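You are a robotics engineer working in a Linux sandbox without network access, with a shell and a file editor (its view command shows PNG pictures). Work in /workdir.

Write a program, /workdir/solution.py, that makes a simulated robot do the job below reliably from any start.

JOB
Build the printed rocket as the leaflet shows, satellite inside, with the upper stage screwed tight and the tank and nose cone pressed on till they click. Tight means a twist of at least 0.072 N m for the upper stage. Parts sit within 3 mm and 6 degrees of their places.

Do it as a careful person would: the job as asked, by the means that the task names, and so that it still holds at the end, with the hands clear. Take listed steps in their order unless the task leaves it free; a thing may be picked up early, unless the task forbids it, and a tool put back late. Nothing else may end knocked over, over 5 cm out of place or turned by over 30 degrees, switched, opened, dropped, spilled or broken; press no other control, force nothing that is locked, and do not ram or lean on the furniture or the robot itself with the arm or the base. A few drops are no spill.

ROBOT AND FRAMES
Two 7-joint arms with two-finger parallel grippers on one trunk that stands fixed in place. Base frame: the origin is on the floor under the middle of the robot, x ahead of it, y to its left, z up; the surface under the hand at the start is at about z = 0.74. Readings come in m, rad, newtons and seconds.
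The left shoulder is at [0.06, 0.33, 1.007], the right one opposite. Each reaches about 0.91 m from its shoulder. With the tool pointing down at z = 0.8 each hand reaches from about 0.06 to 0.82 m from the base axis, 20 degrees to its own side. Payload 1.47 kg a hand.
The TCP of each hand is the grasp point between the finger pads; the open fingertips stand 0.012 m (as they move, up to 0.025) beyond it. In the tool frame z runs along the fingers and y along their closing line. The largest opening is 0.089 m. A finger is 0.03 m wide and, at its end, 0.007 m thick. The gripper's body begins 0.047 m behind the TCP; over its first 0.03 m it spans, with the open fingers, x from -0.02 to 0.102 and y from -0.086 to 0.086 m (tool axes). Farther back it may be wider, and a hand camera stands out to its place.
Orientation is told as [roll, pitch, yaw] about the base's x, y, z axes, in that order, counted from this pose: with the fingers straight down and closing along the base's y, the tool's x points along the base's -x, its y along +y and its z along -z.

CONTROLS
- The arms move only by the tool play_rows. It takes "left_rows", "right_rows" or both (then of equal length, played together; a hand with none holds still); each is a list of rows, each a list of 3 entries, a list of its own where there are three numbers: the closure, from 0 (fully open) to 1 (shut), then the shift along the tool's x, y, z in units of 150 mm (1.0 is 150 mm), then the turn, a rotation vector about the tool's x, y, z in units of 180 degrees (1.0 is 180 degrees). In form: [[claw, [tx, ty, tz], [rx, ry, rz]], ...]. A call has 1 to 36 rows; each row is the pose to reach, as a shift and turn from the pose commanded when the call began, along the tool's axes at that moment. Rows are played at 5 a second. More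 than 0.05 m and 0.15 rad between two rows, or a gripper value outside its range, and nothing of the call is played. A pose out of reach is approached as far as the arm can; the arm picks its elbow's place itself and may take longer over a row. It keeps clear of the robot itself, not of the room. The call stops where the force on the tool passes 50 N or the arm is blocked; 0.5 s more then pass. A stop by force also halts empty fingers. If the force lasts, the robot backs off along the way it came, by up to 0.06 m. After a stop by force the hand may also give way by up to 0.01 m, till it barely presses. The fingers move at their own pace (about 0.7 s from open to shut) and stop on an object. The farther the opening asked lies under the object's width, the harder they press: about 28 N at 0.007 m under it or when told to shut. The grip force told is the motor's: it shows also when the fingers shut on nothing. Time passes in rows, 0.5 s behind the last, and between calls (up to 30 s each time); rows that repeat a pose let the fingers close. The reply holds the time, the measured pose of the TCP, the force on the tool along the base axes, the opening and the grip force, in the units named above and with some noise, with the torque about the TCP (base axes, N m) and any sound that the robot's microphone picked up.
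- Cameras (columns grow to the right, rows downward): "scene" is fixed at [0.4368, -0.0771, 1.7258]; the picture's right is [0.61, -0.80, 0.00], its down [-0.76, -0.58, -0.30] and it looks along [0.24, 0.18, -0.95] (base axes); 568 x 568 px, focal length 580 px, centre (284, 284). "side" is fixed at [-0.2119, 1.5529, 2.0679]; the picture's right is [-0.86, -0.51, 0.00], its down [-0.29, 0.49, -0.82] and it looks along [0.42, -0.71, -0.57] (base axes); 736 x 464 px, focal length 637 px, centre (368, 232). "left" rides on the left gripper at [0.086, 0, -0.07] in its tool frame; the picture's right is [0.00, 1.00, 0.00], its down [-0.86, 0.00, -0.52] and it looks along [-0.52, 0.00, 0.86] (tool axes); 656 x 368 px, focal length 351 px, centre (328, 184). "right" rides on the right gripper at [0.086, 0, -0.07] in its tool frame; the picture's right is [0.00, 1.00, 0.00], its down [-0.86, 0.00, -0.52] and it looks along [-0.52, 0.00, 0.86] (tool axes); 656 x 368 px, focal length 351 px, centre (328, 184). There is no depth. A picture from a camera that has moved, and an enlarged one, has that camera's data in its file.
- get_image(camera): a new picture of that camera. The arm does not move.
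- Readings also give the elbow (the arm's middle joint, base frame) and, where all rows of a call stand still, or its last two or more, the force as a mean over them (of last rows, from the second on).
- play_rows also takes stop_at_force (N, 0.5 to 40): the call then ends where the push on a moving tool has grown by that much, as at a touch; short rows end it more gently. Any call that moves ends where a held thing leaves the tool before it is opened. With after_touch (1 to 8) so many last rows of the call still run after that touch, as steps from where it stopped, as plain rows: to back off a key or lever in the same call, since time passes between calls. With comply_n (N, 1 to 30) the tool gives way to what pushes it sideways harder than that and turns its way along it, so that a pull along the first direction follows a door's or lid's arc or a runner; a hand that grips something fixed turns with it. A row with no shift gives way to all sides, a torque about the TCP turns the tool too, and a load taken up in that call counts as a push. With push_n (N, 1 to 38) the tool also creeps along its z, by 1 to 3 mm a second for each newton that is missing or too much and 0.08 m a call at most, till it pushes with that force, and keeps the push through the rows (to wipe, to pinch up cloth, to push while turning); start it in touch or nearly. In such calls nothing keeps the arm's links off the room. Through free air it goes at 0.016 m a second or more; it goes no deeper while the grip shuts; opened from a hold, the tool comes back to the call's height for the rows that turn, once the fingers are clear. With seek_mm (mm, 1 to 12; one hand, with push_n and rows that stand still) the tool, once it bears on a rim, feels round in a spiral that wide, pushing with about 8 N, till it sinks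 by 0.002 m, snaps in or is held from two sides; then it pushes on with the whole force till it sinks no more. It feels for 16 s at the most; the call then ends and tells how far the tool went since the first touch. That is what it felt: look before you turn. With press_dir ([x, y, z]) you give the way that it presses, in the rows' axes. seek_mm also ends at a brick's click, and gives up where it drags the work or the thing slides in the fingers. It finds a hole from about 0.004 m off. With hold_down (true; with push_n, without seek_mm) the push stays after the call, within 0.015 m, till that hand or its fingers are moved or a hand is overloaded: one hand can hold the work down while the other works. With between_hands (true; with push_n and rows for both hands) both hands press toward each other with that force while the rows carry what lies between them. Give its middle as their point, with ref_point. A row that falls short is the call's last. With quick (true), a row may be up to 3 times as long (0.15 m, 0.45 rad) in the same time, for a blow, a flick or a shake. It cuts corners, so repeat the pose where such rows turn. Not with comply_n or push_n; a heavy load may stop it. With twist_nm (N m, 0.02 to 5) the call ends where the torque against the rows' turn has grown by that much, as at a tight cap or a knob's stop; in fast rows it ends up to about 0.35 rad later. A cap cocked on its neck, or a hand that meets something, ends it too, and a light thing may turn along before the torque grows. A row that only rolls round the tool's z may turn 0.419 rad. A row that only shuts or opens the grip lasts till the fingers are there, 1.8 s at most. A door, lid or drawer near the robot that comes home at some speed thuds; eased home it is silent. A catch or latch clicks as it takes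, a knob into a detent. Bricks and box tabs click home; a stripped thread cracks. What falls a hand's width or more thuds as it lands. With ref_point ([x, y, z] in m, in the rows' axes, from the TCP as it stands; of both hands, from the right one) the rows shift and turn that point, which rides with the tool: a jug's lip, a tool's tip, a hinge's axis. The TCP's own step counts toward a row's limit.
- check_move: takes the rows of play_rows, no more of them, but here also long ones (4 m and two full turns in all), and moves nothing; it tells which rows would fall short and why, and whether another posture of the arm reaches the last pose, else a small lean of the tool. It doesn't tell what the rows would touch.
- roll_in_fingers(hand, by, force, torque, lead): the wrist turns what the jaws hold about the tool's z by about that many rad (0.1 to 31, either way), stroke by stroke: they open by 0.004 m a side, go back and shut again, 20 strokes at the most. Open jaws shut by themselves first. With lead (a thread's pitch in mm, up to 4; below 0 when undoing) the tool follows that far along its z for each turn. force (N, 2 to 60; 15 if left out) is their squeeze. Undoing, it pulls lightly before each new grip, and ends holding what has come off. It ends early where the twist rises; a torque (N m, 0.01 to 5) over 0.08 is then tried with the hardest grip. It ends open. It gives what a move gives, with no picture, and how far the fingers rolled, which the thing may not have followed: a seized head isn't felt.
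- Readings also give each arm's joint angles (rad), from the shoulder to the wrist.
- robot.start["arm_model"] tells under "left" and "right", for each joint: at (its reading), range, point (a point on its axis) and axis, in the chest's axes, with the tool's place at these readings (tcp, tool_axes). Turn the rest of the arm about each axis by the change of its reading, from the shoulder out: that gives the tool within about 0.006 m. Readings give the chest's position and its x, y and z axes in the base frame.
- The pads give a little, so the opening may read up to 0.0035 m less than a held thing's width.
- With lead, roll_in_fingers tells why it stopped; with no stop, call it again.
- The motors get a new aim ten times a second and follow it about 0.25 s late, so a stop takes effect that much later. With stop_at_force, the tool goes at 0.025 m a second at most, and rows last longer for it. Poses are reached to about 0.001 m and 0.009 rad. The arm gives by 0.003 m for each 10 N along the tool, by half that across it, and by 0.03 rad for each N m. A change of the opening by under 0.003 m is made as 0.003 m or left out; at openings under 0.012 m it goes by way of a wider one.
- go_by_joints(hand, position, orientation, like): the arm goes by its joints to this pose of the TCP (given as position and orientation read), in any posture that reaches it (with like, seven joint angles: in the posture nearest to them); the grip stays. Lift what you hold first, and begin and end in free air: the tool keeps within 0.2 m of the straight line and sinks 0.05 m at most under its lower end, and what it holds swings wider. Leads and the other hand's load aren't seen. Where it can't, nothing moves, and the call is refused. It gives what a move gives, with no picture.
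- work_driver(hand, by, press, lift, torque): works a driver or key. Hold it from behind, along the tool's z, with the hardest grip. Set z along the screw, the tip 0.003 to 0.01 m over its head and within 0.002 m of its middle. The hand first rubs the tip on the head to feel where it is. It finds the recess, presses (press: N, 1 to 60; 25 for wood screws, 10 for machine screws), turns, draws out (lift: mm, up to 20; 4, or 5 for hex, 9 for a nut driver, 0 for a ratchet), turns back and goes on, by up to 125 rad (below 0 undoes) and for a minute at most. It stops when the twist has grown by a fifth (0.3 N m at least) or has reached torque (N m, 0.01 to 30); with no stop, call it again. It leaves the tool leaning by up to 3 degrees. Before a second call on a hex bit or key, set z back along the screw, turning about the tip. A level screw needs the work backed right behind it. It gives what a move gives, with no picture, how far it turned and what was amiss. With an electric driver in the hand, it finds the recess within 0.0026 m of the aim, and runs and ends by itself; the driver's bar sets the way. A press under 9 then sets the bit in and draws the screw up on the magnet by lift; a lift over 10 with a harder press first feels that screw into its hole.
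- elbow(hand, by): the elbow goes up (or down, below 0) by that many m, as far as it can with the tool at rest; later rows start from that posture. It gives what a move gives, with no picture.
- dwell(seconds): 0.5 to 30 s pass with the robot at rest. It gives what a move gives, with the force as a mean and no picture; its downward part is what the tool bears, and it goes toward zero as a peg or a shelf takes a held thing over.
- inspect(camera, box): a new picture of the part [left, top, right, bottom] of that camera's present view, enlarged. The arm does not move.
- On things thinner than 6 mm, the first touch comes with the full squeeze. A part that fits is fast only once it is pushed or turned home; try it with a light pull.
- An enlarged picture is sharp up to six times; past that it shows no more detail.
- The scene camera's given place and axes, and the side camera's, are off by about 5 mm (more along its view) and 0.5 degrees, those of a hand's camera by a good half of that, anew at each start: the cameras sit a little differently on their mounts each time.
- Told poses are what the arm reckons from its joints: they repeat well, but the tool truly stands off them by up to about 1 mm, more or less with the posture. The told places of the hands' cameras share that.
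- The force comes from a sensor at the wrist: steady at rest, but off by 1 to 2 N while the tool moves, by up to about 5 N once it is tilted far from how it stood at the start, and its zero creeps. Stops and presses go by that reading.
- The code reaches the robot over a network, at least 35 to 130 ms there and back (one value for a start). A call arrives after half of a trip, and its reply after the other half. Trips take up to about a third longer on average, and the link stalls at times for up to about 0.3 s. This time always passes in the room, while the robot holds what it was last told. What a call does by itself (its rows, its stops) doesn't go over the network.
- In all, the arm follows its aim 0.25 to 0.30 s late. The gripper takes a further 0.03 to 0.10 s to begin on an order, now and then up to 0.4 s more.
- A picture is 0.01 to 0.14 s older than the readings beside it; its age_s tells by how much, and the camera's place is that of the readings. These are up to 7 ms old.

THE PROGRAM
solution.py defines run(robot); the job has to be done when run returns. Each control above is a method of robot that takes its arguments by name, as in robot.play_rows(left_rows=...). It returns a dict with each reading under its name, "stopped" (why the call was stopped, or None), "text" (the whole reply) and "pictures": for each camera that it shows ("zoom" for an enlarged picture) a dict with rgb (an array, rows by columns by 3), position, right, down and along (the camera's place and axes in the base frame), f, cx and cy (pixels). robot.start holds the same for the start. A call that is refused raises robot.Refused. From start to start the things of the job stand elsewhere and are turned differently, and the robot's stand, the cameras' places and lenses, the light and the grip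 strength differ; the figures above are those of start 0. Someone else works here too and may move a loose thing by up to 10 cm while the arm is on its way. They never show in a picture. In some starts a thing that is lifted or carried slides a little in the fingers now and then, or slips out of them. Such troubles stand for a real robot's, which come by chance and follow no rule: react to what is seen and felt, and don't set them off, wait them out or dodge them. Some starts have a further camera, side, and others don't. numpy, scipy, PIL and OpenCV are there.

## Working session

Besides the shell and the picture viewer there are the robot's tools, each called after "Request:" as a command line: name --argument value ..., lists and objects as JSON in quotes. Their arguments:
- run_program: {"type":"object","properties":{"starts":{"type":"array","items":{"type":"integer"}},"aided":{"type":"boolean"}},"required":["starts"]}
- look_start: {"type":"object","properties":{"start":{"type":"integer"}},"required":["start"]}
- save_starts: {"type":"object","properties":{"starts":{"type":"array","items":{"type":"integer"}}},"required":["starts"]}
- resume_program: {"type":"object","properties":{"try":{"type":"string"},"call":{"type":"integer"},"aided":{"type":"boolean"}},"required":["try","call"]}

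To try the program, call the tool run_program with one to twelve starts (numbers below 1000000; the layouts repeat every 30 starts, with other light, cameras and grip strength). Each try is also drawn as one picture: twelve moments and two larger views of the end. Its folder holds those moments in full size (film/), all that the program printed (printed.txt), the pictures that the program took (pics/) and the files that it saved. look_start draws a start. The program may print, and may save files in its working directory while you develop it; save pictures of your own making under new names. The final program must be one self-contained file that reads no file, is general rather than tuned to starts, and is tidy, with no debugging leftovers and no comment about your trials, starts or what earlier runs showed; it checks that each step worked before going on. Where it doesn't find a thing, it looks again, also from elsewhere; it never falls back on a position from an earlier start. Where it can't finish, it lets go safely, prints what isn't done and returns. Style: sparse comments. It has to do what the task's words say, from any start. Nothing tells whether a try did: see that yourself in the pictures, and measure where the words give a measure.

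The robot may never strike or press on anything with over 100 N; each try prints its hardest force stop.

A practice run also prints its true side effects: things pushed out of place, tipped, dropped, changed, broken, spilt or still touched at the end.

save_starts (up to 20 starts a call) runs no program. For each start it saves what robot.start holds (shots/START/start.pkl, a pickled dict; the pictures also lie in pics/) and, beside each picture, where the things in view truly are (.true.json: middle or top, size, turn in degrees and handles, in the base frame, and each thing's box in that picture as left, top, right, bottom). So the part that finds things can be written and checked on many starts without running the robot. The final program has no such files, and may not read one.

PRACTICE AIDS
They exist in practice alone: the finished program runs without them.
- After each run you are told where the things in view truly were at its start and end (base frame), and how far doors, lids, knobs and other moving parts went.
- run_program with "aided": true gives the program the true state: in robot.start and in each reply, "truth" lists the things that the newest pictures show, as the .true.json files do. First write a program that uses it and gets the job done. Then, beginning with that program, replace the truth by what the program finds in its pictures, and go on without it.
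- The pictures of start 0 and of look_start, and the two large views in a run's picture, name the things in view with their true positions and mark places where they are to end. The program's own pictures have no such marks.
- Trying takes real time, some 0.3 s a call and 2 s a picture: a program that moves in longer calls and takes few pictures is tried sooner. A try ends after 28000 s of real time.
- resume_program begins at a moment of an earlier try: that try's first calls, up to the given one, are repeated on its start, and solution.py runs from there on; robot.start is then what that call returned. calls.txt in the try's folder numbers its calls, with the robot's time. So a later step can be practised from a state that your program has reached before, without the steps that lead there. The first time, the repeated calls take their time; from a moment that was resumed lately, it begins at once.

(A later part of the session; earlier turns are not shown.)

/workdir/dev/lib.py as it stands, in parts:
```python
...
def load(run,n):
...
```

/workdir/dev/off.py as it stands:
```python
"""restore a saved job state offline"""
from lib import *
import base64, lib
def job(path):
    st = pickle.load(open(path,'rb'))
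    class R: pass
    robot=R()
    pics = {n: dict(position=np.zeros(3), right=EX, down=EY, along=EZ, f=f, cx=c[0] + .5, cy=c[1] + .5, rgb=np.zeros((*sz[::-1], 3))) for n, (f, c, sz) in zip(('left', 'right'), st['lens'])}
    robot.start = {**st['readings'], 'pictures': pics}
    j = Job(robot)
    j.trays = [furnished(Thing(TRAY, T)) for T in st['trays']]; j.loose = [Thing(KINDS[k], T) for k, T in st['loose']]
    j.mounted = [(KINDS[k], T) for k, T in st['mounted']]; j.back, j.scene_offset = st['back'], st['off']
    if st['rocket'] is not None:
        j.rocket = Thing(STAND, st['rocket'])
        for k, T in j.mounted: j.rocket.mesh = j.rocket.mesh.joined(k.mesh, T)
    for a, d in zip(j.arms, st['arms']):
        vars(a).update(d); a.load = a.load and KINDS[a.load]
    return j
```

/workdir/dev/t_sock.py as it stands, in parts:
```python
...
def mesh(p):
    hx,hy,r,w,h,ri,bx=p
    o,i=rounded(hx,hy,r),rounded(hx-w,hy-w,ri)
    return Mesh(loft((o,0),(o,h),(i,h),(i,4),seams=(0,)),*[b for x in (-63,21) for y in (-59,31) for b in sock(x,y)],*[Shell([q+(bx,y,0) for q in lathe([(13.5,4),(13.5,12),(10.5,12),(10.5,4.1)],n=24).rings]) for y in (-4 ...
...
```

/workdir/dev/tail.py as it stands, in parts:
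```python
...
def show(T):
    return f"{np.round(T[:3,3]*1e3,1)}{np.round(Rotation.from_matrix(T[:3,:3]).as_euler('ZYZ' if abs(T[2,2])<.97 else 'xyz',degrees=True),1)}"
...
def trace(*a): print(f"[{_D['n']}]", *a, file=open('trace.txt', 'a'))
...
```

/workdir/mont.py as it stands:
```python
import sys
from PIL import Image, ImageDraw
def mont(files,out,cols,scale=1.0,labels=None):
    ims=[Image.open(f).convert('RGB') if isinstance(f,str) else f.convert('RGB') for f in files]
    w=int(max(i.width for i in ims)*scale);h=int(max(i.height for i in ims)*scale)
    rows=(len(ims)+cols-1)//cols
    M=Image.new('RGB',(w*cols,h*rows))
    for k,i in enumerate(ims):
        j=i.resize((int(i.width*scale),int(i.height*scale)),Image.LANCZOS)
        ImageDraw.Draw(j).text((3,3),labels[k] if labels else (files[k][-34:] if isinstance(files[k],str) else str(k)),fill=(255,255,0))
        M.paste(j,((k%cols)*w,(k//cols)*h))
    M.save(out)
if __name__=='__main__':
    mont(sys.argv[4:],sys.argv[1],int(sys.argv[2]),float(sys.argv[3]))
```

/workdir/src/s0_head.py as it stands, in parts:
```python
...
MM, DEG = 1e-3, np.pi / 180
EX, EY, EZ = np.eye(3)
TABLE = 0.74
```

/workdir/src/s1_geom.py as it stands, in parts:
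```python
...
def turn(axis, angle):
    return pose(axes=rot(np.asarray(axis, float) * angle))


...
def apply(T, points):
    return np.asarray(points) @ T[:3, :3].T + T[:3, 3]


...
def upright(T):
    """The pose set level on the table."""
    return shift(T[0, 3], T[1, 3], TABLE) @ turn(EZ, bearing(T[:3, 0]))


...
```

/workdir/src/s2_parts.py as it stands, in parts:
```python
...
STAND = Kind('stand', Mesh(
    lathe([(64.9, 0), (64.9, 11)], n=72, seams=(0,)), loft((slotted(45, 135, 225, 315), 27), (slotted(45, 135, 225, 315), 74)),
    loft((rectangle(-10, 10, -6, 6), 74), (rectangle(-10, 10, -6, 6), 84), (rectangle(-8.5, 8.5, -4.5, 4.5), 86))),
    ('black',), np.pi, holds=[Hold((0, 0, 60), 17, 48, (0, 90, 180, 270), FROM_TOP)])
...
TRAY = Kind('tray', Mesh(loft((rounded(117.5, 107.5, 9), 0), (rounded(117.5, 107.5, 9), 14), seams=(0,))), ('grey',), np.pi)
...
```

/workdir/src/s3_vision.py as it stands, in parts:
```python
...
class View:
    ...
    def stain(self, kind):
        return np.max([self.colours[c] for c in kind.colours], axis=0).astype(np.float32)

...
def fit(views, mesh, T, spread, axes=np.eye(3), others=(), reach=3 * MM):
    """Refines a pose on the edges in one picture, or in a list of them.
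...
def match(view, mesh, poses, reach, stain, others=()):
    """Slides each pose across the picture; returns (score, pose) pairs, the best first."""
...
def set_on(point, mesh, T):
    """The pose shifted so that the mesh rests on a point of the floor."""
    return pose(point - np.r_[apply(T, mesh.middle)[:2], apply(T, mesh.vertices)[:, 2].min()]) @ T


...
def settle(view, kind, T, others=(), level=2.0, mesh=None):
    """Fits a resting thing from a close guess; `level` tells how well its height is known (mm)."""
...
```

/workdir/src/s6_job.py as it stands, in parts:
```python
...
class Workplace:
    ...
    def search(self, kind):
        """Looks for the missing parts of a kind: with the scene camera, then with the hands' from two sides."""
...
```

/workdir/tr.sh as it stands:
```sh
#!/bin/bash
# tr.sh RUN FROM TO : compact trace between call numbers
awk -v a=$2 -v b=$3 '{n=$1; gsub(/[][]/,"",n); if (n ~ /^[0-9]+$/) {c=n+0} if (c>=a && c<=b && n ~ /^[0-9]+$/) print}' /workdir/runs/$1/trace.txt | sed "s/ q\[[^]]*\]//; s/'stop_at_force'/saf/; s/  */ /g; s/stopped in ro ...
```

```bash
cd /workdir && ./tr.sh 031_start24 189 268 150 | grep -v "refind"; rm -f v/a.png; python3 mont.py v/a.png 3 1 runs/031_start24/o19[0-9].png runs/031_start24/o2[01][0-9].png 2>&1 | tail -1; ls runs/031_start24/o19[0-9].png runs/031_start24/o2[0-6][0-9].png | tr '\n' ' '
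```

```text
 189 489.6 l play [422. 31.4 922.9][ 0.2 0.1 44.7] w34.8 F[-0.3 0. -0.1] 
 190 491.8 l go_b [669.4 125.8 808.4][ 4.9 -1.9 -1. ] w34.3 F[-0.2 0.1 0. ] 
[191] grip booster [651.7 131.9 754.3][-0.2 90.1 75.5] G [-9. 15.6 17.4][-60. 88. 0.] 34
 192 494.7 l play [667.9 117.5 806.7][-98.3 15.8 97.8] w34.8 F[-0.4 0.2 -0.4] 
 193 496.9 l play {saf: 5} [668.7 126.5 770.9][-96.6 15.6 96. ] w34.8 F[-0.3 0.1 -0.1] 
 194 502.5 l play [668.7 126.3 771.5][-97.1 15.3 96.5] w23.5 F[-0.5 0.1 -1.9] 
 195 504.0 l play {saf: 8} [669.1 126.7 791.4][-97.3 15.2 96.8] w24.4 F[-0.3 0. -2.3] 
 198 521.9 l go_b [373.5 181.6 788.9][-0. -0.1 59.9] w22.4 F[-0.3 0.5 -1. ] 
 199 524.6 l play {saf: 3} [375.3 181.6 773.3][ 0.6 -0.1 59.9] w22.0 F[-0.4 0.2 0. ] STOP 10 
 200 525.6 l play [375. 181.8 773.3][-0.1 -0.1 59.9] w35.2 F[-0.2 0. 0. ] 
 201 526.6 l play [374.4 182. 823.5][-0.2 -0.1 59.9] w35.6 F[-0.2 -0.2 0. ] 
 202 528.1 l play [374.5 181.9 823.2][-0.1 -0.1 59.9] w35.6 F[-0.3 -0.2 -0.2] 
 203 529.0 l play [376.3 181.9 813.6][ 0.6 -0.1 60. ] w35.2 F[-0.3 -0.1 -0.2] 
[204] grip booster [365.6 168.6 751.5][60.3 88.9 80.7] G [-3.1 17.7 17.4][-80. 88. 0.] 34
 205 531.1 l play [373.6 180.9 813.5][ 0.7 -2.8 60.2] w35.6 F[-0.6 -0.2 -0.3] 
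 206 533.5 l play {saf: 5} [373.8 183.4 769.9][ 0.7 -2.8 60.2] w35.6 F[-0.2 -0.1 -0.2] 
 207 539.2 l play [374.2 183.1 770. ][ 0.6 -3.1 60.2] w22.0 F[-0.5 -0.1 2.5] 
 208 540.6 l play {saf: 8} [373.5 183.3 788.7][ 0.6 -3.3 60.2] w22.4 F[-0.4 -0.1 -2.4] 
[209] load booster 0.66 slid [ 1.27 1.45 -2.23] [0.23 1.34 0.19]
 210 547.3 l go_b [372.9 183.3 948.8][ 0.5 -3.3 60.1] w19.6 F[-0.4 -0.2 -0.2] 
 211 551.4 l go_b [550.3 -0.3 947.9][107.8 49.8 153.6] w19.1 F[-0.3 -0.4 -0.2] 
 212 552.6 l play [550.5 0.6 880.4][107.9 49.8 153.4] w19.1 F[-0.3 -0.4 -0.2] 
[213] load booster 0.59 slid [0.68 0.84 4.33] [32.83 1.34 -3.67]
 214 562.4 r play [ 330. -449.9 1029.5][ 0.2 -0.1 68.8] w33.7 F[ 0.3 0.4 -0.5] 
 215 566.0 r go_b [526.4 -87.8 933.9][-126.6 47.6 86. ] w33.7 F[-0.1 0.4 -0.4] 
 217 567.2 r play [526.3 -87.7 933.9][-126.6 47.6 86. ] w33.7 F[ 0. 0.5 -0.3] 
 218 568.8 r go_b [545.9 -97.6 928.7][-101. 52.2 73.6] w33.7 F[ 0.1 0.6 -0.2] 
[219] grip booster [557.2 2. 854.1][-104.5 50.6 75.7] G [ 7. 0. 75.][180. 0. 180.] 34
 220 570.3 r play [539.6 -94. 931.9][-104.2 50.7 75.4] w33.7 F[ 0. 0.6 -0.7] 
 221 572.5 r play {saf: 5} [545.7 -73.2 914.6][-104.1 50.7 75.4] w33.7 F[0.2 0.1 0.5] STOP 8 
 222 573.5 r play [538.5 -93.4 931.3][-104.7 50.5 76.2] w33.7 F[ 0.1 0.8 -0.2] 
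[223] load booster 0.62 slid [0.35 1.28 0.88] [ 4.24 -1.12 2.82]
 224 581.9 l play [551.3 3.3 879.2][108.1 50. 153.4] w19.1 F[-0.1 0. -0.1] 
[225] load booster 0.67 slid [ 0.2 -0.05 0.12] [ 0.01 0.18 -0.18]
 226 585.5 r play [538.5 -93.4 931.3][-104.6 50.5 76.2] w33.7 F[ 0.2 0.8 -0.3] 
 227 587.6 r go_b [537.4 -91.7 929.6][-108.3 50.8 74.5] w33.7 F[ 0.1 0.9 -0.4] 
[228] grip booster [559.8 4.4 852.5][-105.9 50.9 75.4] G [ 7. 0. 75.][180. 0. 180.] 34
 229 589.2 r play [540.1 -92.4 930.8][-105.8 51.1 75. ] w33.7 F[ 0.1 0.6 -0.5] 
 230 591.5 r play {saf: 5} [545.8 -71.1 911.8][-105.7 51. 75. ] w33.7 F[-0.5 0.6 0.8] STOP 9 
 231 593.1 r play [538.6 -90.6 930.7][-106.4 50.9 75.9] w33.7 F[ 0.2 0.6 -0.7] 
[232] load booster 0.60 slid [-0.53 0.45 1.12] [ 0.64 -0.24 1.32]
 233 596.9 l play [550.7 2.9 877.6][108.4 49.8 153.1] w19.1 F[-0.5 0. -0.2] 
[234] load booster 0.60 slid [-0.04 0.28 -0.37] [-0.26 -0.3 -0.19]
 235 600.4 r play [538.5 -90.7 930.7][-106.4 50.9 75.9] w33.7 F[ 0. 0.4 -0.5] 
 236 602.7 r go_b [537.9 -92.4 928.7][-107.4 51.2 76.2] w33.7 F[ 0.1 0.7 -0.5] 
[237] grip booster [559.6 3.6 852.1][-107. 51.1 77.3] G [ 7. 0. 75.][180. 0. 180.] 34
 238 605.5 r play {saf: 5} [544. -71.3 911.8][-107.3 51.1 76.8] w33.7 F[-0.3 -0.1 0.8] STOP 8 
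 239 606.5 r play [537.7 -92.8 928.5][-106.8 51.4 77.4] w33.7 F[ 0.3 0.6 -0.2] 
 240 609.2 r go_b [ 330. -449.8 1029.9][-0.1 -0.4 68.6] w33.7 F[ 0.1 0.5 -0.1] 
 241 612.5 l go_b [393.8 221.9 793.2][ 0.1 0.1 -89.7] w19.1 F[-0.3 -0.2 -0.3] 
 242 614.4 l play {saf: 3} [394.5 221. 784.6][ 0. 0. -89.8] w19.1 F[-0.8 0.2 -0.1] STOP 7 
 243 615.4 l play [394.6 221. 784.6][ 0. 0. -89.8] w34.3 F[-0.4 -0.2 -0.2] 
 244 616.5 l play [394.1 221.1 835.3][ 0.1 0. -89.8] w34.3 F[-0.5 0. -0.5] 
 245 618.0 l play [394.3 221. 835.5][ 0. 0. -89.8] w34.3 F[-0.4 0.1 -0.2] 
 246 618.8 l play [392.8 220.3 823. ][ 0.8 2.6 -90.2] w34.3 F[-0.1 -0.1 -0.5] 
[247] grip booster [394.4 243.3 769.6][-91.7 99.1 61.2] G [-8.8 15.2 14. ][-60. 77. -0.] 34
 248 621.3 l play [392.7 228.8 822.2][ 1.3 -3.8 -91.8] w34.3 F[-0.3 0.2 -0.3] 
 249 623.5 l play {saf: 5} [393.8 227.2 785.1][ 1.2 -3.7 -92.4] w34.3 F[-0.1 -0.1 -0.3] 
 250 624.6 l play [393.6 227.3 784.8][ 1.2 -3.8 -92.3] w19.6 F[-0.2 0.2 -0.1] 
 251 626.1 l play {saf: 8} [393.4 227.1 805. ][ 1.3 -3.7 -92.4] w19.6 F[-0.2 0.1 -0.3] 
[252] load booster 0.69 slid [-0.14 -0.53 6.15] [-30.7 1.26 8.21]
 253 632.2 l go_b [550.1 -0.7 880. ][105.1 54.8 155.1] w19.6 F[-0.2 -0.2 -0.5] 
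[254] load booster 0.63 slid [-0.39 0.26 0.22] [ 0.01 0.04 -0.02]
 255 635.2 r play [ 330.5 -449.5 1029.9][ 0. -0.3 68.6] w33.7 F[0.1 0.1 0.1] 
 256 638.5 r go_b [ 537.6 -104.4 932.8][-105.7 55.2 117. ] w33.7 F[ 0.1 0.6 -0.3] 
[257] grip booster [557.7 -3.4 859.2][-104.8 55.2 125.6] G [ 7. 0. 75.][180. 0. 180.] 34
 258 640.1 r play [ 537. -103. 934.7][-104.5 55. 125.4] w33.7 F[-0.1 0.5 -0.2] 
 259 642.9 r play {saf: 5} [548.4 -61.3 905.5][-104.7 55.3 125.8] w33.7 F[0. 0.5 0. ] 
 260 644.2 r play [549.2 -62.1 905.4][-104.9 55.1 125.8] w20.0 F[ 1.7 -0.7 0. ] 
 261 645.2 l play [549.8 -0.4 880.1][105. 54.9 155.1] w31.2 F[-0.3 0. -0.1] 
 262 646.3 l play [538.7 39.6 908.8][105. 54.8 155.2] w31.2 F[-0.3 -0.1 -0.1] 
 263 649.0 l go_b [ 329.3 450. 1030. ][ 0.1 -0.3 -68.6] w31.2 F[-0.3 -0.2 -0.2] 
 264 650.9 r play [547.3 -62.2 995.7][-104.6 55.2 125.6] w20.0 F[ 0. 0.8 -0.4] 
 265 654.7 r go_b [356.8 -32.7 995.4][ 0. 0. -135.] w20.0 F[0.2 0.1 0. ] 
 266 655.9 r play [361.3 -29.6 940.2][ 0. 1.4 -134.7] w20.0 F[-2.2 -2.7 25.9] 
[267] load booster 0.64 slid [ -1.69 -1.48 -10.23] [ 0.52 -5.93 -6.04]
[267] rocket 0.08 moved [0. 0. 0.][0. 0. 0.]
 268 671.1 r play [ 359.4 -30.8 1023.2][ 0. -0.2 -134.6] w20.0 F[ 0.1 0.1 -0.2] 
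runs/031_start24/o191.png runs/031_start24/o204.png runs/031_start24/o209.png runs/031_start24/o213.png runs/031_start24/o219.png runs/031_start24/o223.png runs/031_start24/o225.png runs/031_start24/o228.png runs/031_start24/o232.png runs/031_start24/o234.png runs/031_start24/o237.png runs/031_start24/o247.png runs/031_start24/o252.png runs/031_start24/o254.png runs/031_start24/o257.png runs/031_start24/o267.png 
```

```bash
cd /workdir && rm -f v/a.png; python3 mont.py v/a.png 3 0.75 runs/031_start24/o{191,204,209,213,247,252}.png; ls runs/031_start24/pics | sed -n 60,80p | tr '\n' ' '
```

```text
110_zoom.png 117_zoom.json 117_zoom.png 121_right.json 121_right.png 125_left.json 125_left.png 127_left.json 127_left.png 130_left.json 130_left.png 132_left.json 132_left.png 135_left.json 135_left.png 139_left.json 139_left.png 142_left.json 142_left.png 145_left.json 145_left.png 
```

View /workdir/v/a.png

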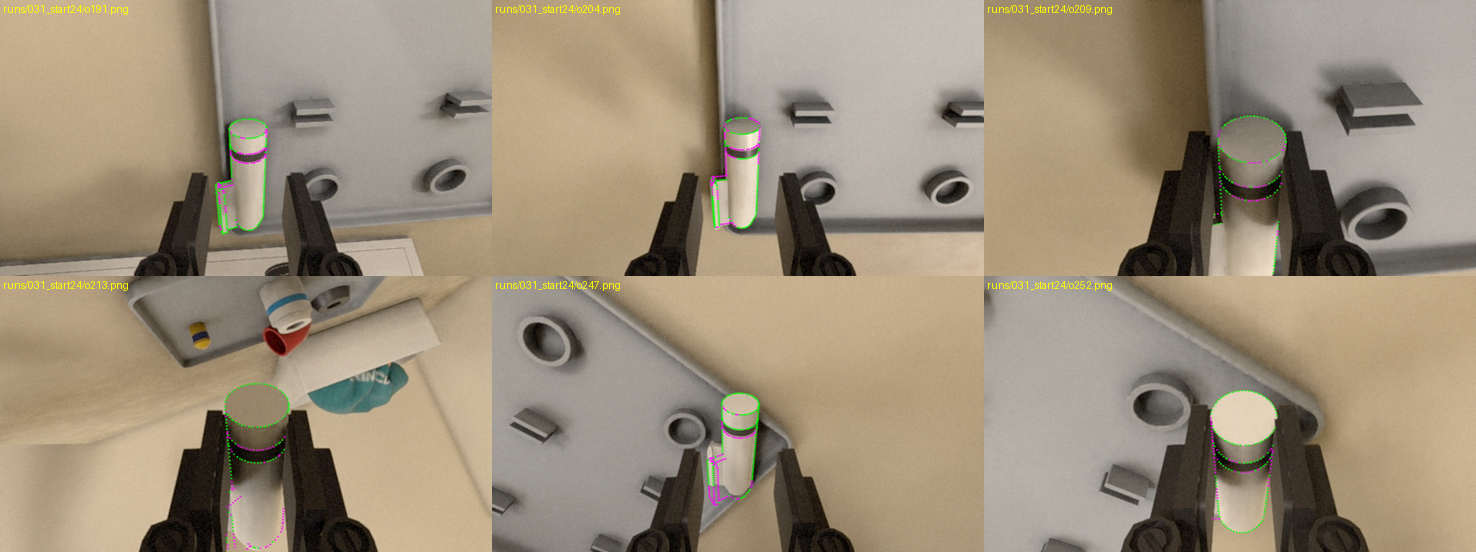

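View /workdir/runs/031_start24/film.png

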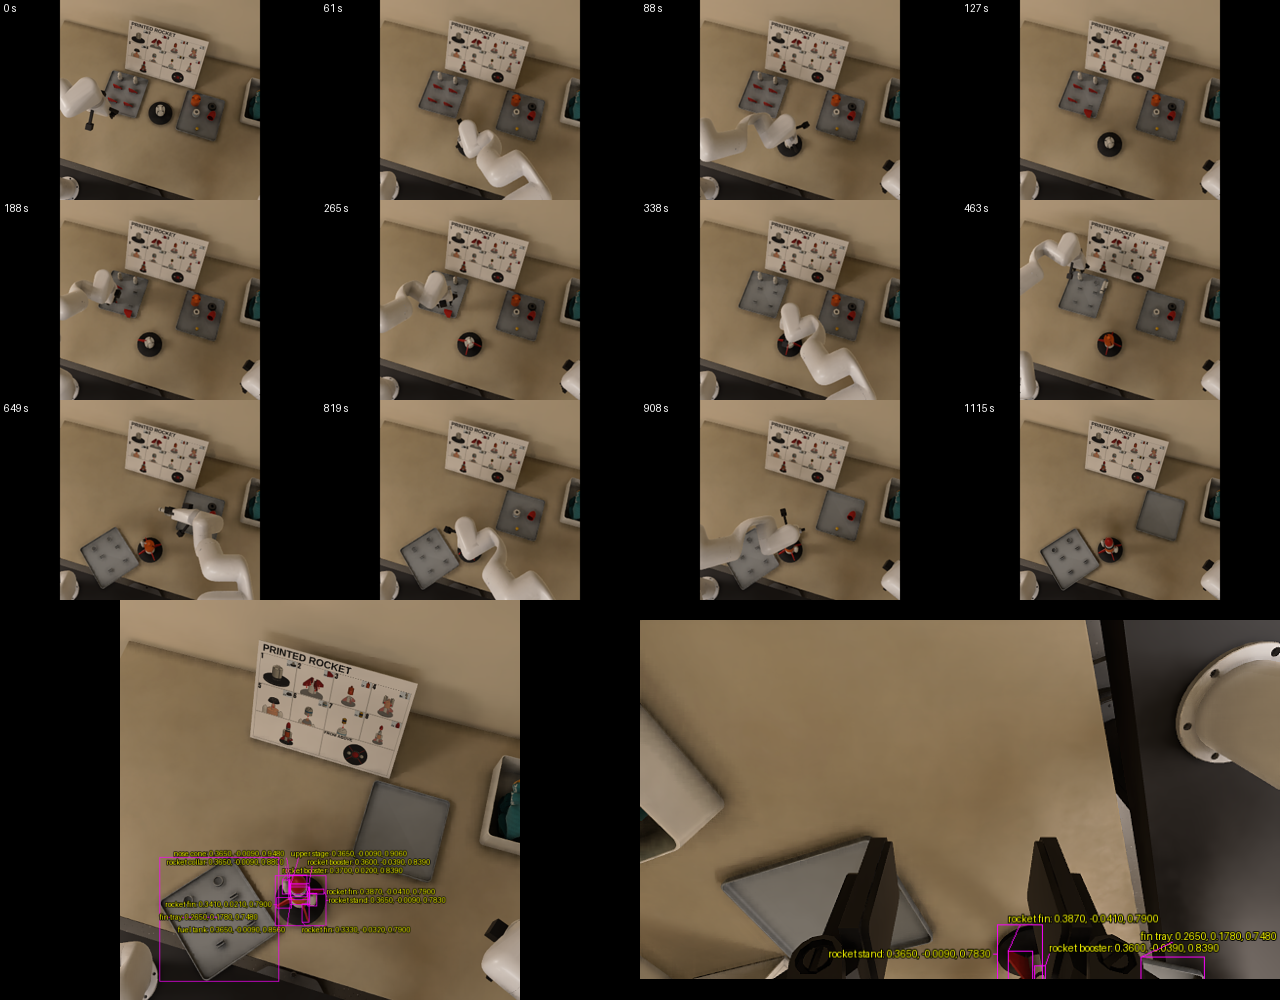

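```bash
cd /workdir && ./tr.sh 031_start22 190 246 130 | grep -v "refind"; echo; ./tr.sh 031_start8 107 160 130 | grep -v refind;  rm -f v/a.png; ls runs/031_start22/o{19,2[0-4]}*.png runs/031_start8/o1[0-8]*.png | sed 's/.*\///' | tr '\n' ' '
```

```text
 191 487.6 l play [710.7 59.7 865.7][ 0. -0.1 119.9] w27.6 F[-0.3 0. 0. ] 
 192 489.9 l go_b [694.2 84.1 828.8][172.7 17.1 -0.4] w27.6 F[-0.3 -0.1 -0.1] 
 194 493.6 l play [694.4 83.9 828.8][173. 17. -0.7] w13.7 F[ 0. -0.1 -0.1] 
 195 497.4 l play {saf: 3} [706.6 81.6 787.9][173. 17. -0.7] w13.7 F[ 0.2 -0.1 0.4] STOP 16 
 196 501.5 l play {'push_n': 5, 'press_dir': [np.float64(-0.29265287165304243), np.float64(0.003824864797960594), np.float64(0.956
 197 502.7 l play [603.7 99.9 840.6][171.2 17. 0.6] w13.7 F[-0.1 -0.2 -0.1] 
 199 510.3 l go_b [634.3 104.6 864.2][ -0.1 0. -149.8] w13.7 F[-0.4 -0.1 0.1] 
 201 512.5 l go_b [635.2 82.4 864.5][ -0.1 0. 149.9] w13.7 F[-0.3 0.3 0.1] 
 203 514.7 l go_b [615.6 70.1 864.6][-0.1 0. 90. ] w13.7 F[-0.3 0. 0.2] 
 205 522.3 l play [615.7 70.1 864.6][-0.1 0. 90.1] w27.6 F[-0.2 0. 0.1] 
 206 524.7 l go_b [616.6 97.1 826.9][ 0.2 0.1 167.8] w27.6 F[-0.3 -0.2 0.4] 
 208 530.5 l play [638.2 93.5 865.2][ -0.2 -0.2 180. ] w27.6 F[-0.3 -0.1 0.2] 
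 210 532.8 l go_b [627.3 74. 865.6][ 0. 0.1 119.9] w27.6 F[-0.1 0.3 0.1] 
 212 535.0 l go_b [604.8 73.2 865.4][-0.1 0.1 59.9] w27.6 F[-0.3 -0.1 0.1] 
 214 545.6 l play [605. 73.3 865.4][-0.1 0.1 60. ] w27.6 F[-0.2 -0.1 0.4] 
 216 547.9 l go_b [626.9 74.1 864.8][ 0. 0. 120.2] w27.6 F[-0.2 -0.1 0.1] 
 218 550.1 l go_b [638.1 92.8 864.9][ 0. -0.1 -179.8] w27.6 F[-0.3 -0.1 -0.1] 
 220 558.3 l play [638.1 92.9 864.9][ 0. -0.1 -179.9] w27.6 F[-0.2 -0.2 -0.1] 
 221 559.4 l play [616.6 98. 826.6][ 0. -0.2 167.3] w27.6 F[ 0.1 -0.3 0. ] 
 223 563.9 l play [616.7 97.9 826.6][ 0. -0.2 167.4] w13.7 F[-0.1 0. 0.2] 
 224 567.9 l play {saf: 3} [617.1 97.6 784.2][ 0. 0. 167.4] w14.0 F[-0.5 0.3 0.6] STOP 17 
 225 571.7 l play {'push_n': 5, 'press_dir': [np.float64(-0.0), np.float64(-0.0), np.float64(1.0)]} [538.5 115.8 783.8][ 0.2 0.4 1
 226 572.9 l play [536.8 117. 840.7][ 0.1 0.3 167.4] w13.7 F[-0.2 0. 0. ] 
 228 580.0 l play [537. 117. 840.5][ 0.1 0.3 167.4] w27.6 F[-0.5 0. 0.1] 
 229 580.9 l play [539.6 117. 827.6][ 0.1 0.3 167.4] w27.6 F[-0.3 0.2 0.1] 
 231 585.7 l play [539.4 117. 827.6][ 0.1 0.3 167.4] w13.7 F[-0.4 0.2 0.1] 
 232 589.6 l play {saf: 3} [539.3 116.8 784.8][ 0. 0.2 166.9] w13.7 F[-0.2 -0.1 0. ] STOP 17 
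 233 590.7 l play {'push_n': 5, 'press_dir': [np.float64(-0.003999989333341866), np.float64(5.421010862427522e-20), np.float64(0.9
 234 591.8 l play [549. 126.7 841. ][ -0.2 0. 167. ] w13.7 F[-0.7 -0.1 0. ] 
 236 596.3 l play [549.4 126.6 841.1][ -0.2 0. 167. ] w27.6 F[-0.7 -0.3 0. ] 
 237 597.1 l play [549.5 125.8 828. ][ 0.1 -0.4 167.9] w27.6 F[-0.3 -0.3 0.2] 
 239 601.9 l play [549.5 126. 828. ][ 0.1 -0.3 167.9] w13.7 F[-0.4 -0.3 0.1] 
 240 606.0 l play {saf: 3} [549.1 126. 784.4][ 0.1 0. 167.9] w14.0 F[-0.2 -0.2 0.4] STOP 17 
 241 609.2 l play {'push_n': 5, 'press_dir': [np.float64(2.710505431213761e-20), np.float64(-0.0019999986666669337), np.float64(0.
 242 610.5 l play [483.6 141.3 840.2][ 0.1 0.4 167.8] w13.7 F[-0.4 -0.4 -0.2] 
 244 619.4 l play [505.8 136.5 863.9][ 0.2 -0.3 -179.8] w13.7 F[-0.2 -0.6 0. ] 
 246 621.6 l go_b [494.1 116.6 864.8][ 0.2 -0.1 119.9] w13.7 F[-0.4 0. -0.1] 

 108 280.1 l play [568.7 146.5 858.2][ -0.1 -0.2 150.1] w14.3 F[-0.6 0. -0.6] 
 109 281.4 l go_b [549.4 155.6 817. ][ 0. -0.2 127.4] w14.3 F[-0.3 -0.1 -0.7] 
 111 283.5 l play [549.4 155.7 817.2][ 0. -0.2 127.5] w54.3 F[-0.3 0. -0.7] 
 112 284.9 l go_b [550.9 127.7 807.1][-1.6 -1.1 97.5] w54.3 F[-0.7 -0.1 -0.6] 
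 114 286.8 l play [551.1 127.6 807.4][-1.6 -1.1 97.5] w61.3 F[-0.6 0. -0.6] 
 115 287.7 l play [549.9 146. 808.4][-0.8 -1.7 98.1] w61.3 F[-0.5 0.3 -0.7] 
[116] grip fin [575.7 137.8 746.1][98.1 88.2 89.7] G [23.5 21.1 13. ][-90. 90. 0.] 61
 117 291.2 l play {saf: 5} [550.7 146.9 767.6][-0.3 -1.6 98.1] w61.3 F[-0.7 -0.3 -0.7] 
 118 292.8 l play [554.8 145.3 775.6][-1. -1.4 98.2] w0.0 F[-0.7 0.6 11.7] 
 119 294.6 l play [554.8 145.4 775.3][-1. -1.3 98.1] w61.3 F[-0.5 -0.1 -0.8] 
 120 295.6 l play [550.3 145.4 808.2][-0.4 -1.6 98.1] w61.3 F[-0.7 -0.1 -0.9] 
 121 299.5 l go_b [ 329.3 450. 1029.6][ 0.1 -0.1 -68.8] w61.3 F[-1.8 0.3 -0.7] 
 125 320.0 l play [ 329.6 449.7 1029.9][ 0.1 0. -68.8] w61.3 F[-0.5 -0.3 -0.8] 
 126 322.8 l go_b [531.2 154.5 811.3][ 2.8 -9.9 -85.1] w61.3 F[-0.7 -0.1 -1.1] 
 128 325.2 l play [533. 175.5 857.4][ -0.2 -0.1 -89.7] w61.3 F[-0.4 0.3 -0.9] 
 130 327.4 l go_b [553.2 165.3 857.1][ -0.1 -0.1 -150.2] w61.3 F[-0.5 0. -1.1] 
 132 329.6 l go_b [553.5 142.1 857.3][ -0.1 -0.2 150.1] w61.3 F[-0.8 0. -0.7] 
 134 335.4 l play [553.4 142.1 857.3][ -0.1 -0.2 150.2] w61.3 F[-0.7 0.2 -0.8] 
 135 337.4 l go_b [532. 145.6 808. ][-1.3 -0.4 96. ] w61.3 F[-0.5 0.1 -0.8] 
[136] grip fin [558.1 135.4 748.4][96.3 89.4 89. ] G [23.5 21.1 13. ][-90. 90. 0.] 61
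 137 340.3 l play {saf: 5} [532.7 144.8 769.1][-1.1 -0.8 96.1] w61.3 F[-0.2 -0.2 -0.7] 
 138 345.9 l play [532.6 144.8 769.3][-1.2 -0.8 96.1] w49.3 F[-0.5 0.5 -0.5] 
 139 348.4 l play {saf: 8} [533.4 145.8 799.3][-1.2 -0.9 96. ] w49.3 F[-0.5 0. -2.1] 
[140] load fin 0.67 slid [ 0.58 -1.08 1.14] [ 1.57 0.82 -0.65]
 141 354.2 l go_b [551. 0.3 880.3][108.5 48.7 152.9] w0.0 F[-0.5 0.2 -0.9] 
 142 356.9 l go_b [ 329.8 450.7 1030.1][ 0.1 -0.1 -68.6] w0.0 F[-0.1 0.5 -1. ] 
 154 404.6 r play [ 330. -450.4 1030.1][ 0.1 -0.1 68.9] w61.6 F[0. 0.1 1.1] 
 155 407.8 r go_b [561.8 -29.1 806.4][ 9.8 2.7 158.6] w61.6 F[0.2 0.2 0.6] 
 157 410.2 r play [552.6 -36.8 851. ][ 0.2 -0.3 150.1] w61.6 F[0.1 0.1 0.8] 
 159 412.2 r go_b [552.8 -16.9 851.8][ -0. -0.1 -149.9] w61.6 F[-0.3 -0.3 0.7] 
o190.png o198.png o200.png o202.png o204.png o209.png o211.png o213.png o215.png o217.png o219.png o227.png o230.png o235.png o238.png o243.png o245.png o247.png o249.png o101.png o103.png o105.png o107.png o122.png o123.png o124.png o127.png o129.png o131.png o133.png o140.png o143.png o144.png o145.png o146.png o147.png o148.png o149.png o150.png o151.png o152.png o153.png o156.png o158.png o160.png o162.png o164.png o165.png o166.png o169.png o174.png o176.png o187.png 
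```

```bash
cd /workdir && rm -f v/a.png; python3 mont.py v/a.png 3 0.75 runs/031_start22/o{190,198,227,249}.png runs/031_start8/o{107,140}.png
```

```text
(no output)
```

View /workdir/v/a.png

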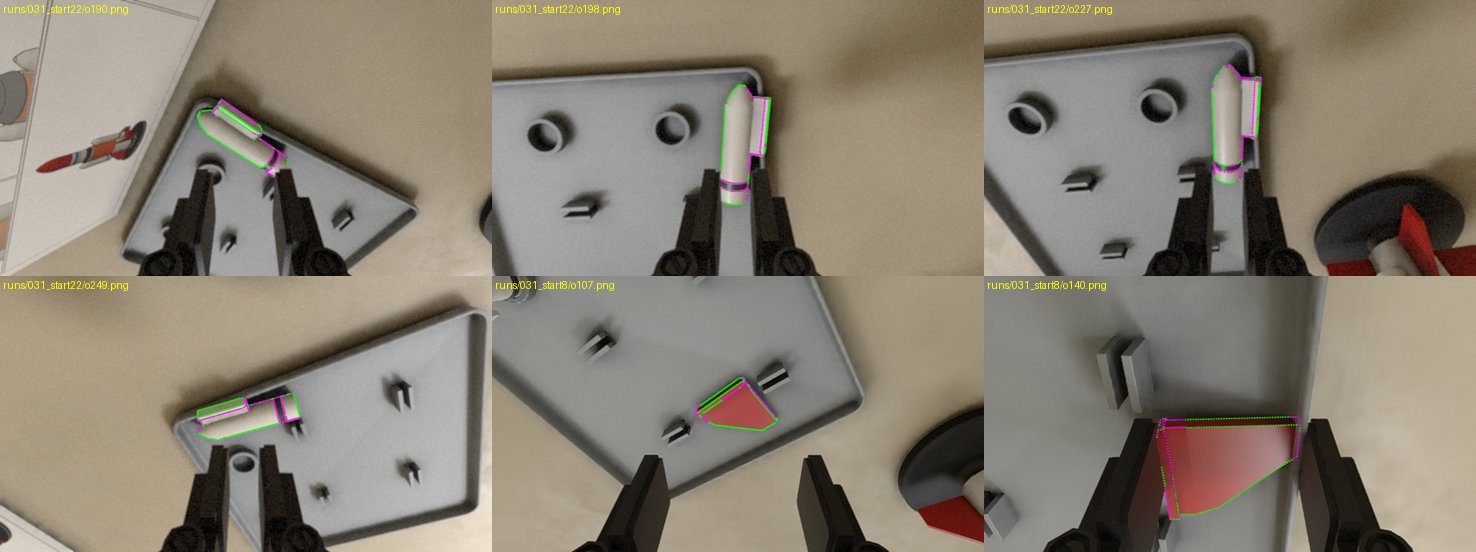

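```bash
cd /workdir; cat > dev/t_w.py <<'E'
import glob,re,collections,numpy as np
R=collections.defaultdict(list)
for f in glob.glob('/workdir/runs/0[23][0-9]_*/trace.txt'):
    L=open(f).read().split('\n')
    for i,l in enumerate(L):
        m=re.match(r'\[\d+\] grip (.*?) \[.* (\d+)$',l)
        if not m: continue
        rows=[x for x in L[i+1:i+7] if x.startswith('    ')]
        k=next((k for k,x in enumerate(rows) if "'stop_at_force': 5" in x),None)
        if k is None or len(rows)<k+3 or not re.search("'stop_at_force': (8|30)",rows[k+2]): continue
        w=lambda x: float(re.search(r' w([\d.]+)',x).group(1)); F=lambda x: float(re.search(r'F\[(.*?)\]',x).group(1).split()[2])
        prev=[x for x in L[:i] if re.match(r'    \d',x)][-1]
        R[m.group(1),round(w(rows[k+1])/6)].append((w(rows[k+1]),F(rows[k+2])-F(prev),f.split('/')[-2],l[:5]))
for k,v in sorted(R.items()):
    a=np.array([x[:2] for x in v]); print(k,len(v),'w',np.percentile(a[:,0],[0,5,50,95,100]),'dF',np.round(np.percentile(a[:,1],[0,2,50,98,100]),1),[x[1:] for x in v if x[1]<-1 and k[0]!='stand'])
E
python3 dev/t_w.py
```

```text
('booster', 3) 83 w [19.2 19.6 20.  20.1 20.3] dF [-1.2 -1.  -0.3  0.2  0.2] [(-1.1, '031_start13', '[163]'), (-1.2000000000000002, '027_start18', '[133]')]
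('booster', 4) 2 w [22.    22.075 22.75  23.425 23.5  ] dF [-2.3 -2.3 -2.2 -2.2 -2.2] [(-2.3, '031_start24', '[191]'), (-2.1999999999999997, '031_start24', '[204]')]
('collar', 7) 6 w [44.1   44.175 44.65  44.9   44.9  ] dF [-0.5 -0.5 -0.3  0.1  0.1] []
('collar', 8) 38 w [45.1 45.2 45.6 47.6 47.6] dF [-0.8 -0.6 -0.2  0.6  1. ] []
('fin', 1) 274 w [3.8 3.9 4.  4.1 8. ] dF [-0.9 -0.7 -0.2  0.3  0.7] []
('fin', 7) 5 w [44.7 44.7 44.8 44.9 44.9] dF [-0.9 -0.9 -0.3  0.1  0.1] []
('fin', 8) 38 w [45.2 45.2 46.7 46.9 49.3] dF [-1.3 -0.9 -0.2  0.2  0.3] [(-1.3, '031_start8', '[136]')]
('nose cone', 6) 33 w [37.6 37.6 38.  38.1 38.1] dF [-1.1 -1.  -0.3  0.1  0.2] [(-1.1, '026_start8', '[204]')]
('satellite', 3) 37 w [15.5  15.58 16.   16.1  16.1 ] dF [-1.  -0.9 -0.2  0.5  0.6] []
('stand', 8) 65 w [47.9 47.9 48.  48.1 48.1] dF [-11.5 -11.4 -10.8  -9.7  -9.5] []
('tank', 8) 46 w [47.5 47.5 47.9 48.1 48.1] dF [-1.3 -1.3 -0.7 -0.1  0.2] [(-1.3, '027_start20', '[111]'), (-1.1, '031_start22', '[108]'), (-1.2999999999999998, '031_start3', '[139]'), (-1.1, '031_start8', '[286]'), (-1.2, '031_start8', '[309]')]
('upper stage', 6) 38 w [37.1   37.185 37.6   38.1   38.1  ] dF [-0.7 -0.6 -0.3  0.1  0.2] []
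```

```bash
cd /workdir/dev && cat > t_lean.py <<'E'
from off import *
import time
run='031_start19'
for n in (22,28,34,40):
    v=load(run,n); st=next(t for t in v.things if t.kind is STAND); o=[(t.mesh,t.T) for t in v.things if t.kind not in (STAND,TRAY)]
    print(n,show(st.T)); t0=time.time()
    T=match(v,st.mesh,[upright(st.T)],.045,v.stain(STAND),o)[0][1]
    for sp in (3,8):
        U=fit(v,st.mesh,T,(10,10,8,sp,sp,15),others=o,reach=6*MM); s=settle(v,STAND,U,o,4); print('  direct',sp,f'{s.quality:.2f}',show(s.T),s.middle*1e3)
    for a in range(0,360,60):
        U=set_on(np.r_[apply(T,st.mesh.middle)[:2],TABLE],st.mesh,turn(turn(EZ,a*DEG)[:3,0],8*DEG)@T)
        U=match(v,st.mesh,[U],.03,v.stain(STAND),o)[0]; s=settle(v,STAND,U[1],o,4); print('  ',a,f'{U[0]:.2f} {s.quality:.2f}',show(s.T),f'{s.tilt/DEG:.1f}',s.middle*1e3)
    print(time.time()-t0)
E
python3 t_lean.py
```

```text
22 [493.93  21.97 742.19] [-1.49 -0.07  1.94]
  direct 3 0.32 [496.55  19.49 745.69] [-1.44  2.77 29.41] [497.835  21.456 788.625]
  direct 8 0.34 [496.62  19.48 745.42] [-0.73  3.91 34.16] [498.744  21.582 788.317]
   0 0.47 0.27 [499.54  17.59 750.03] [ 4.03  0.09 -2.28] 4.0 [499.486  14.566 792.924]
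   60 0.53 0.29 [496.15  19.79 747.56] [ -2.35   6.74 -45.19] 7.1 [500.961  17.458 790.227]
   120 0.57 0.33 [496.47  19.31 744.63] [ -4.58   1.51 -35.41] 4.8 [499.376  21.453 787.48 ]
   180 0.73 0.79 [496.8   20.07 747.51] [110.95   8.32 166.97] 8.3 [494.572  25.884 790.06 ]
   240 0.63 0.79 [496.8   20.07 747.51] [110.95   8.32 166.97] 8.3 [494.573  25.884 790.062]
   300 0.54 0.27 [498.52  18.2  750.77] [  5.7   -3.52 -58.48] 6.7 [493.505  18.206 793.475]
4.4505085945129395
28 [493.93  21.92 742.07] [-1.46  0.03  3.05]
  direct 3 0.33 [496.67  19.52 745.86] [-1.78  2.63 28.48] [497.768  21.639 788.794]
  direct 8 0.32 [496.66  19.55 745.9 ] [-1.85  2.62 28.29] [497.736  21.705 788.837]
   0 0.50 0.24 [499.8   17.77 749.38] [ 3.91 -4.26 49.18] 5.8 [499.941  13.446 792.161]
   60 0.54 0.30 [496.27  19.99 748.86] [ 6.01  4.27 30.05] 7.4 [501.285  17.682 791.507]
   120 0.61 0.33 [496.91  20.   747.3 ] [ 1.69  5.31 64.5 ] 5.6 [499.775  23.042 790.098]
   180 0.79 0.82 [496.9   20.09 747.63] [110.78   8.3  167.07] 8.3 [494.698  25.9   790.18 ]
   240 0.65 0.76 [496.88  20.09 747.5 ] [ 110.75    8.3  -102.93] 8.3 [494.679  25.9   790.052]
   300 0.55 0.30 [498.85  18.04 750.91] [  6.07  -1.54 -75.49] 6.3 [494.161  18.013 793.654]
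4.521595001220703
34 [493.96  21.85 742.62] [ -0.64  -1.2  -63.3 ]
  direct 3 0.32 [496.83  19.27 746.47] [ -0.29  -2.85 -78.55] [496.621  21.406 789.414]
  direct 8 0.32 [496.83  19.27 746.55] [ -0.31  -2.85 -78.6 ] [496.642  21.41  789.499]
   0 0.48 0.26 [499.85  17.55 749.58] [  -3.23    4.02 -139.5 ] 5.2 [499.137  13.752 792.409]
   60 0.58 0.29 [496.44  19.59 748.97] [-26.6    9.16 -29.59] 9.2 [502.564  16.524 791.422]
   120 0.64 0.32 [496.74  19.49 745.76] [  -0.76   -5.63 -123.25] 5.7 [499.527  22.709 788.551]
   180 0.75 0.80 [496.81  19.84 747.72] [110.8    8.31 167.05] 8.3 [494.607  25.647 790.265]
   240 0.73 0.42 [496.68  19.68 747.54] [-7.05 -2.39 17.9 ] 7.4 [493.368  24.15  790.181]
   300 0.59 0.28 [498.01  18.56 748.08] [   2.48    4.23 -150.56] 4.9 [494.337  18.627 790.927]
4.510696172714233
40 [494.    21.89 742.97] [ -0.4   -1.26 -65.48]
  direct 3 0.31 [496.7   19.41 747.23] [ -1.47  -2.25 -64.97] [496.988  21.399 790.183]
  direct 8 0.31 [496.64  19.34 746.83] [ -1.47  -2.1  -64.78] [496.972  21.238 789.784]
   0 0.46 0.21 [498.73  17.34 751.63] [  4.87   4.16 -41.72] 6.4 [498.623  12.547 794.367]
   60 0.57 0.29 [496.23  19.59 748.4 ] [-28.97   9.09 -37.12] 9.1 [502.174  16.301 790.86 ]
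   120 0.64 0.28 [496.36  19.45 743.88] [ -6.55   0.92 -41.34] 6.6 [500.114  22.681 786.594]
   180 0.75 0.79 [496.6   20.   747.63] [110.68   8.26 167.22] 8.3 [494.418  25.775 790.183]
   240 0.72 0.40 [496.46  19.83 747.42] [-6.98 -2.35 17.79] 7.4 [493.202  24.266 790.066]
   300 0.59 0.27 [497.73  18.84 746.93] [   2.24    4.87 -150.01] 5.4 [493.725  18.469 789.738]
4.326536655426025
```

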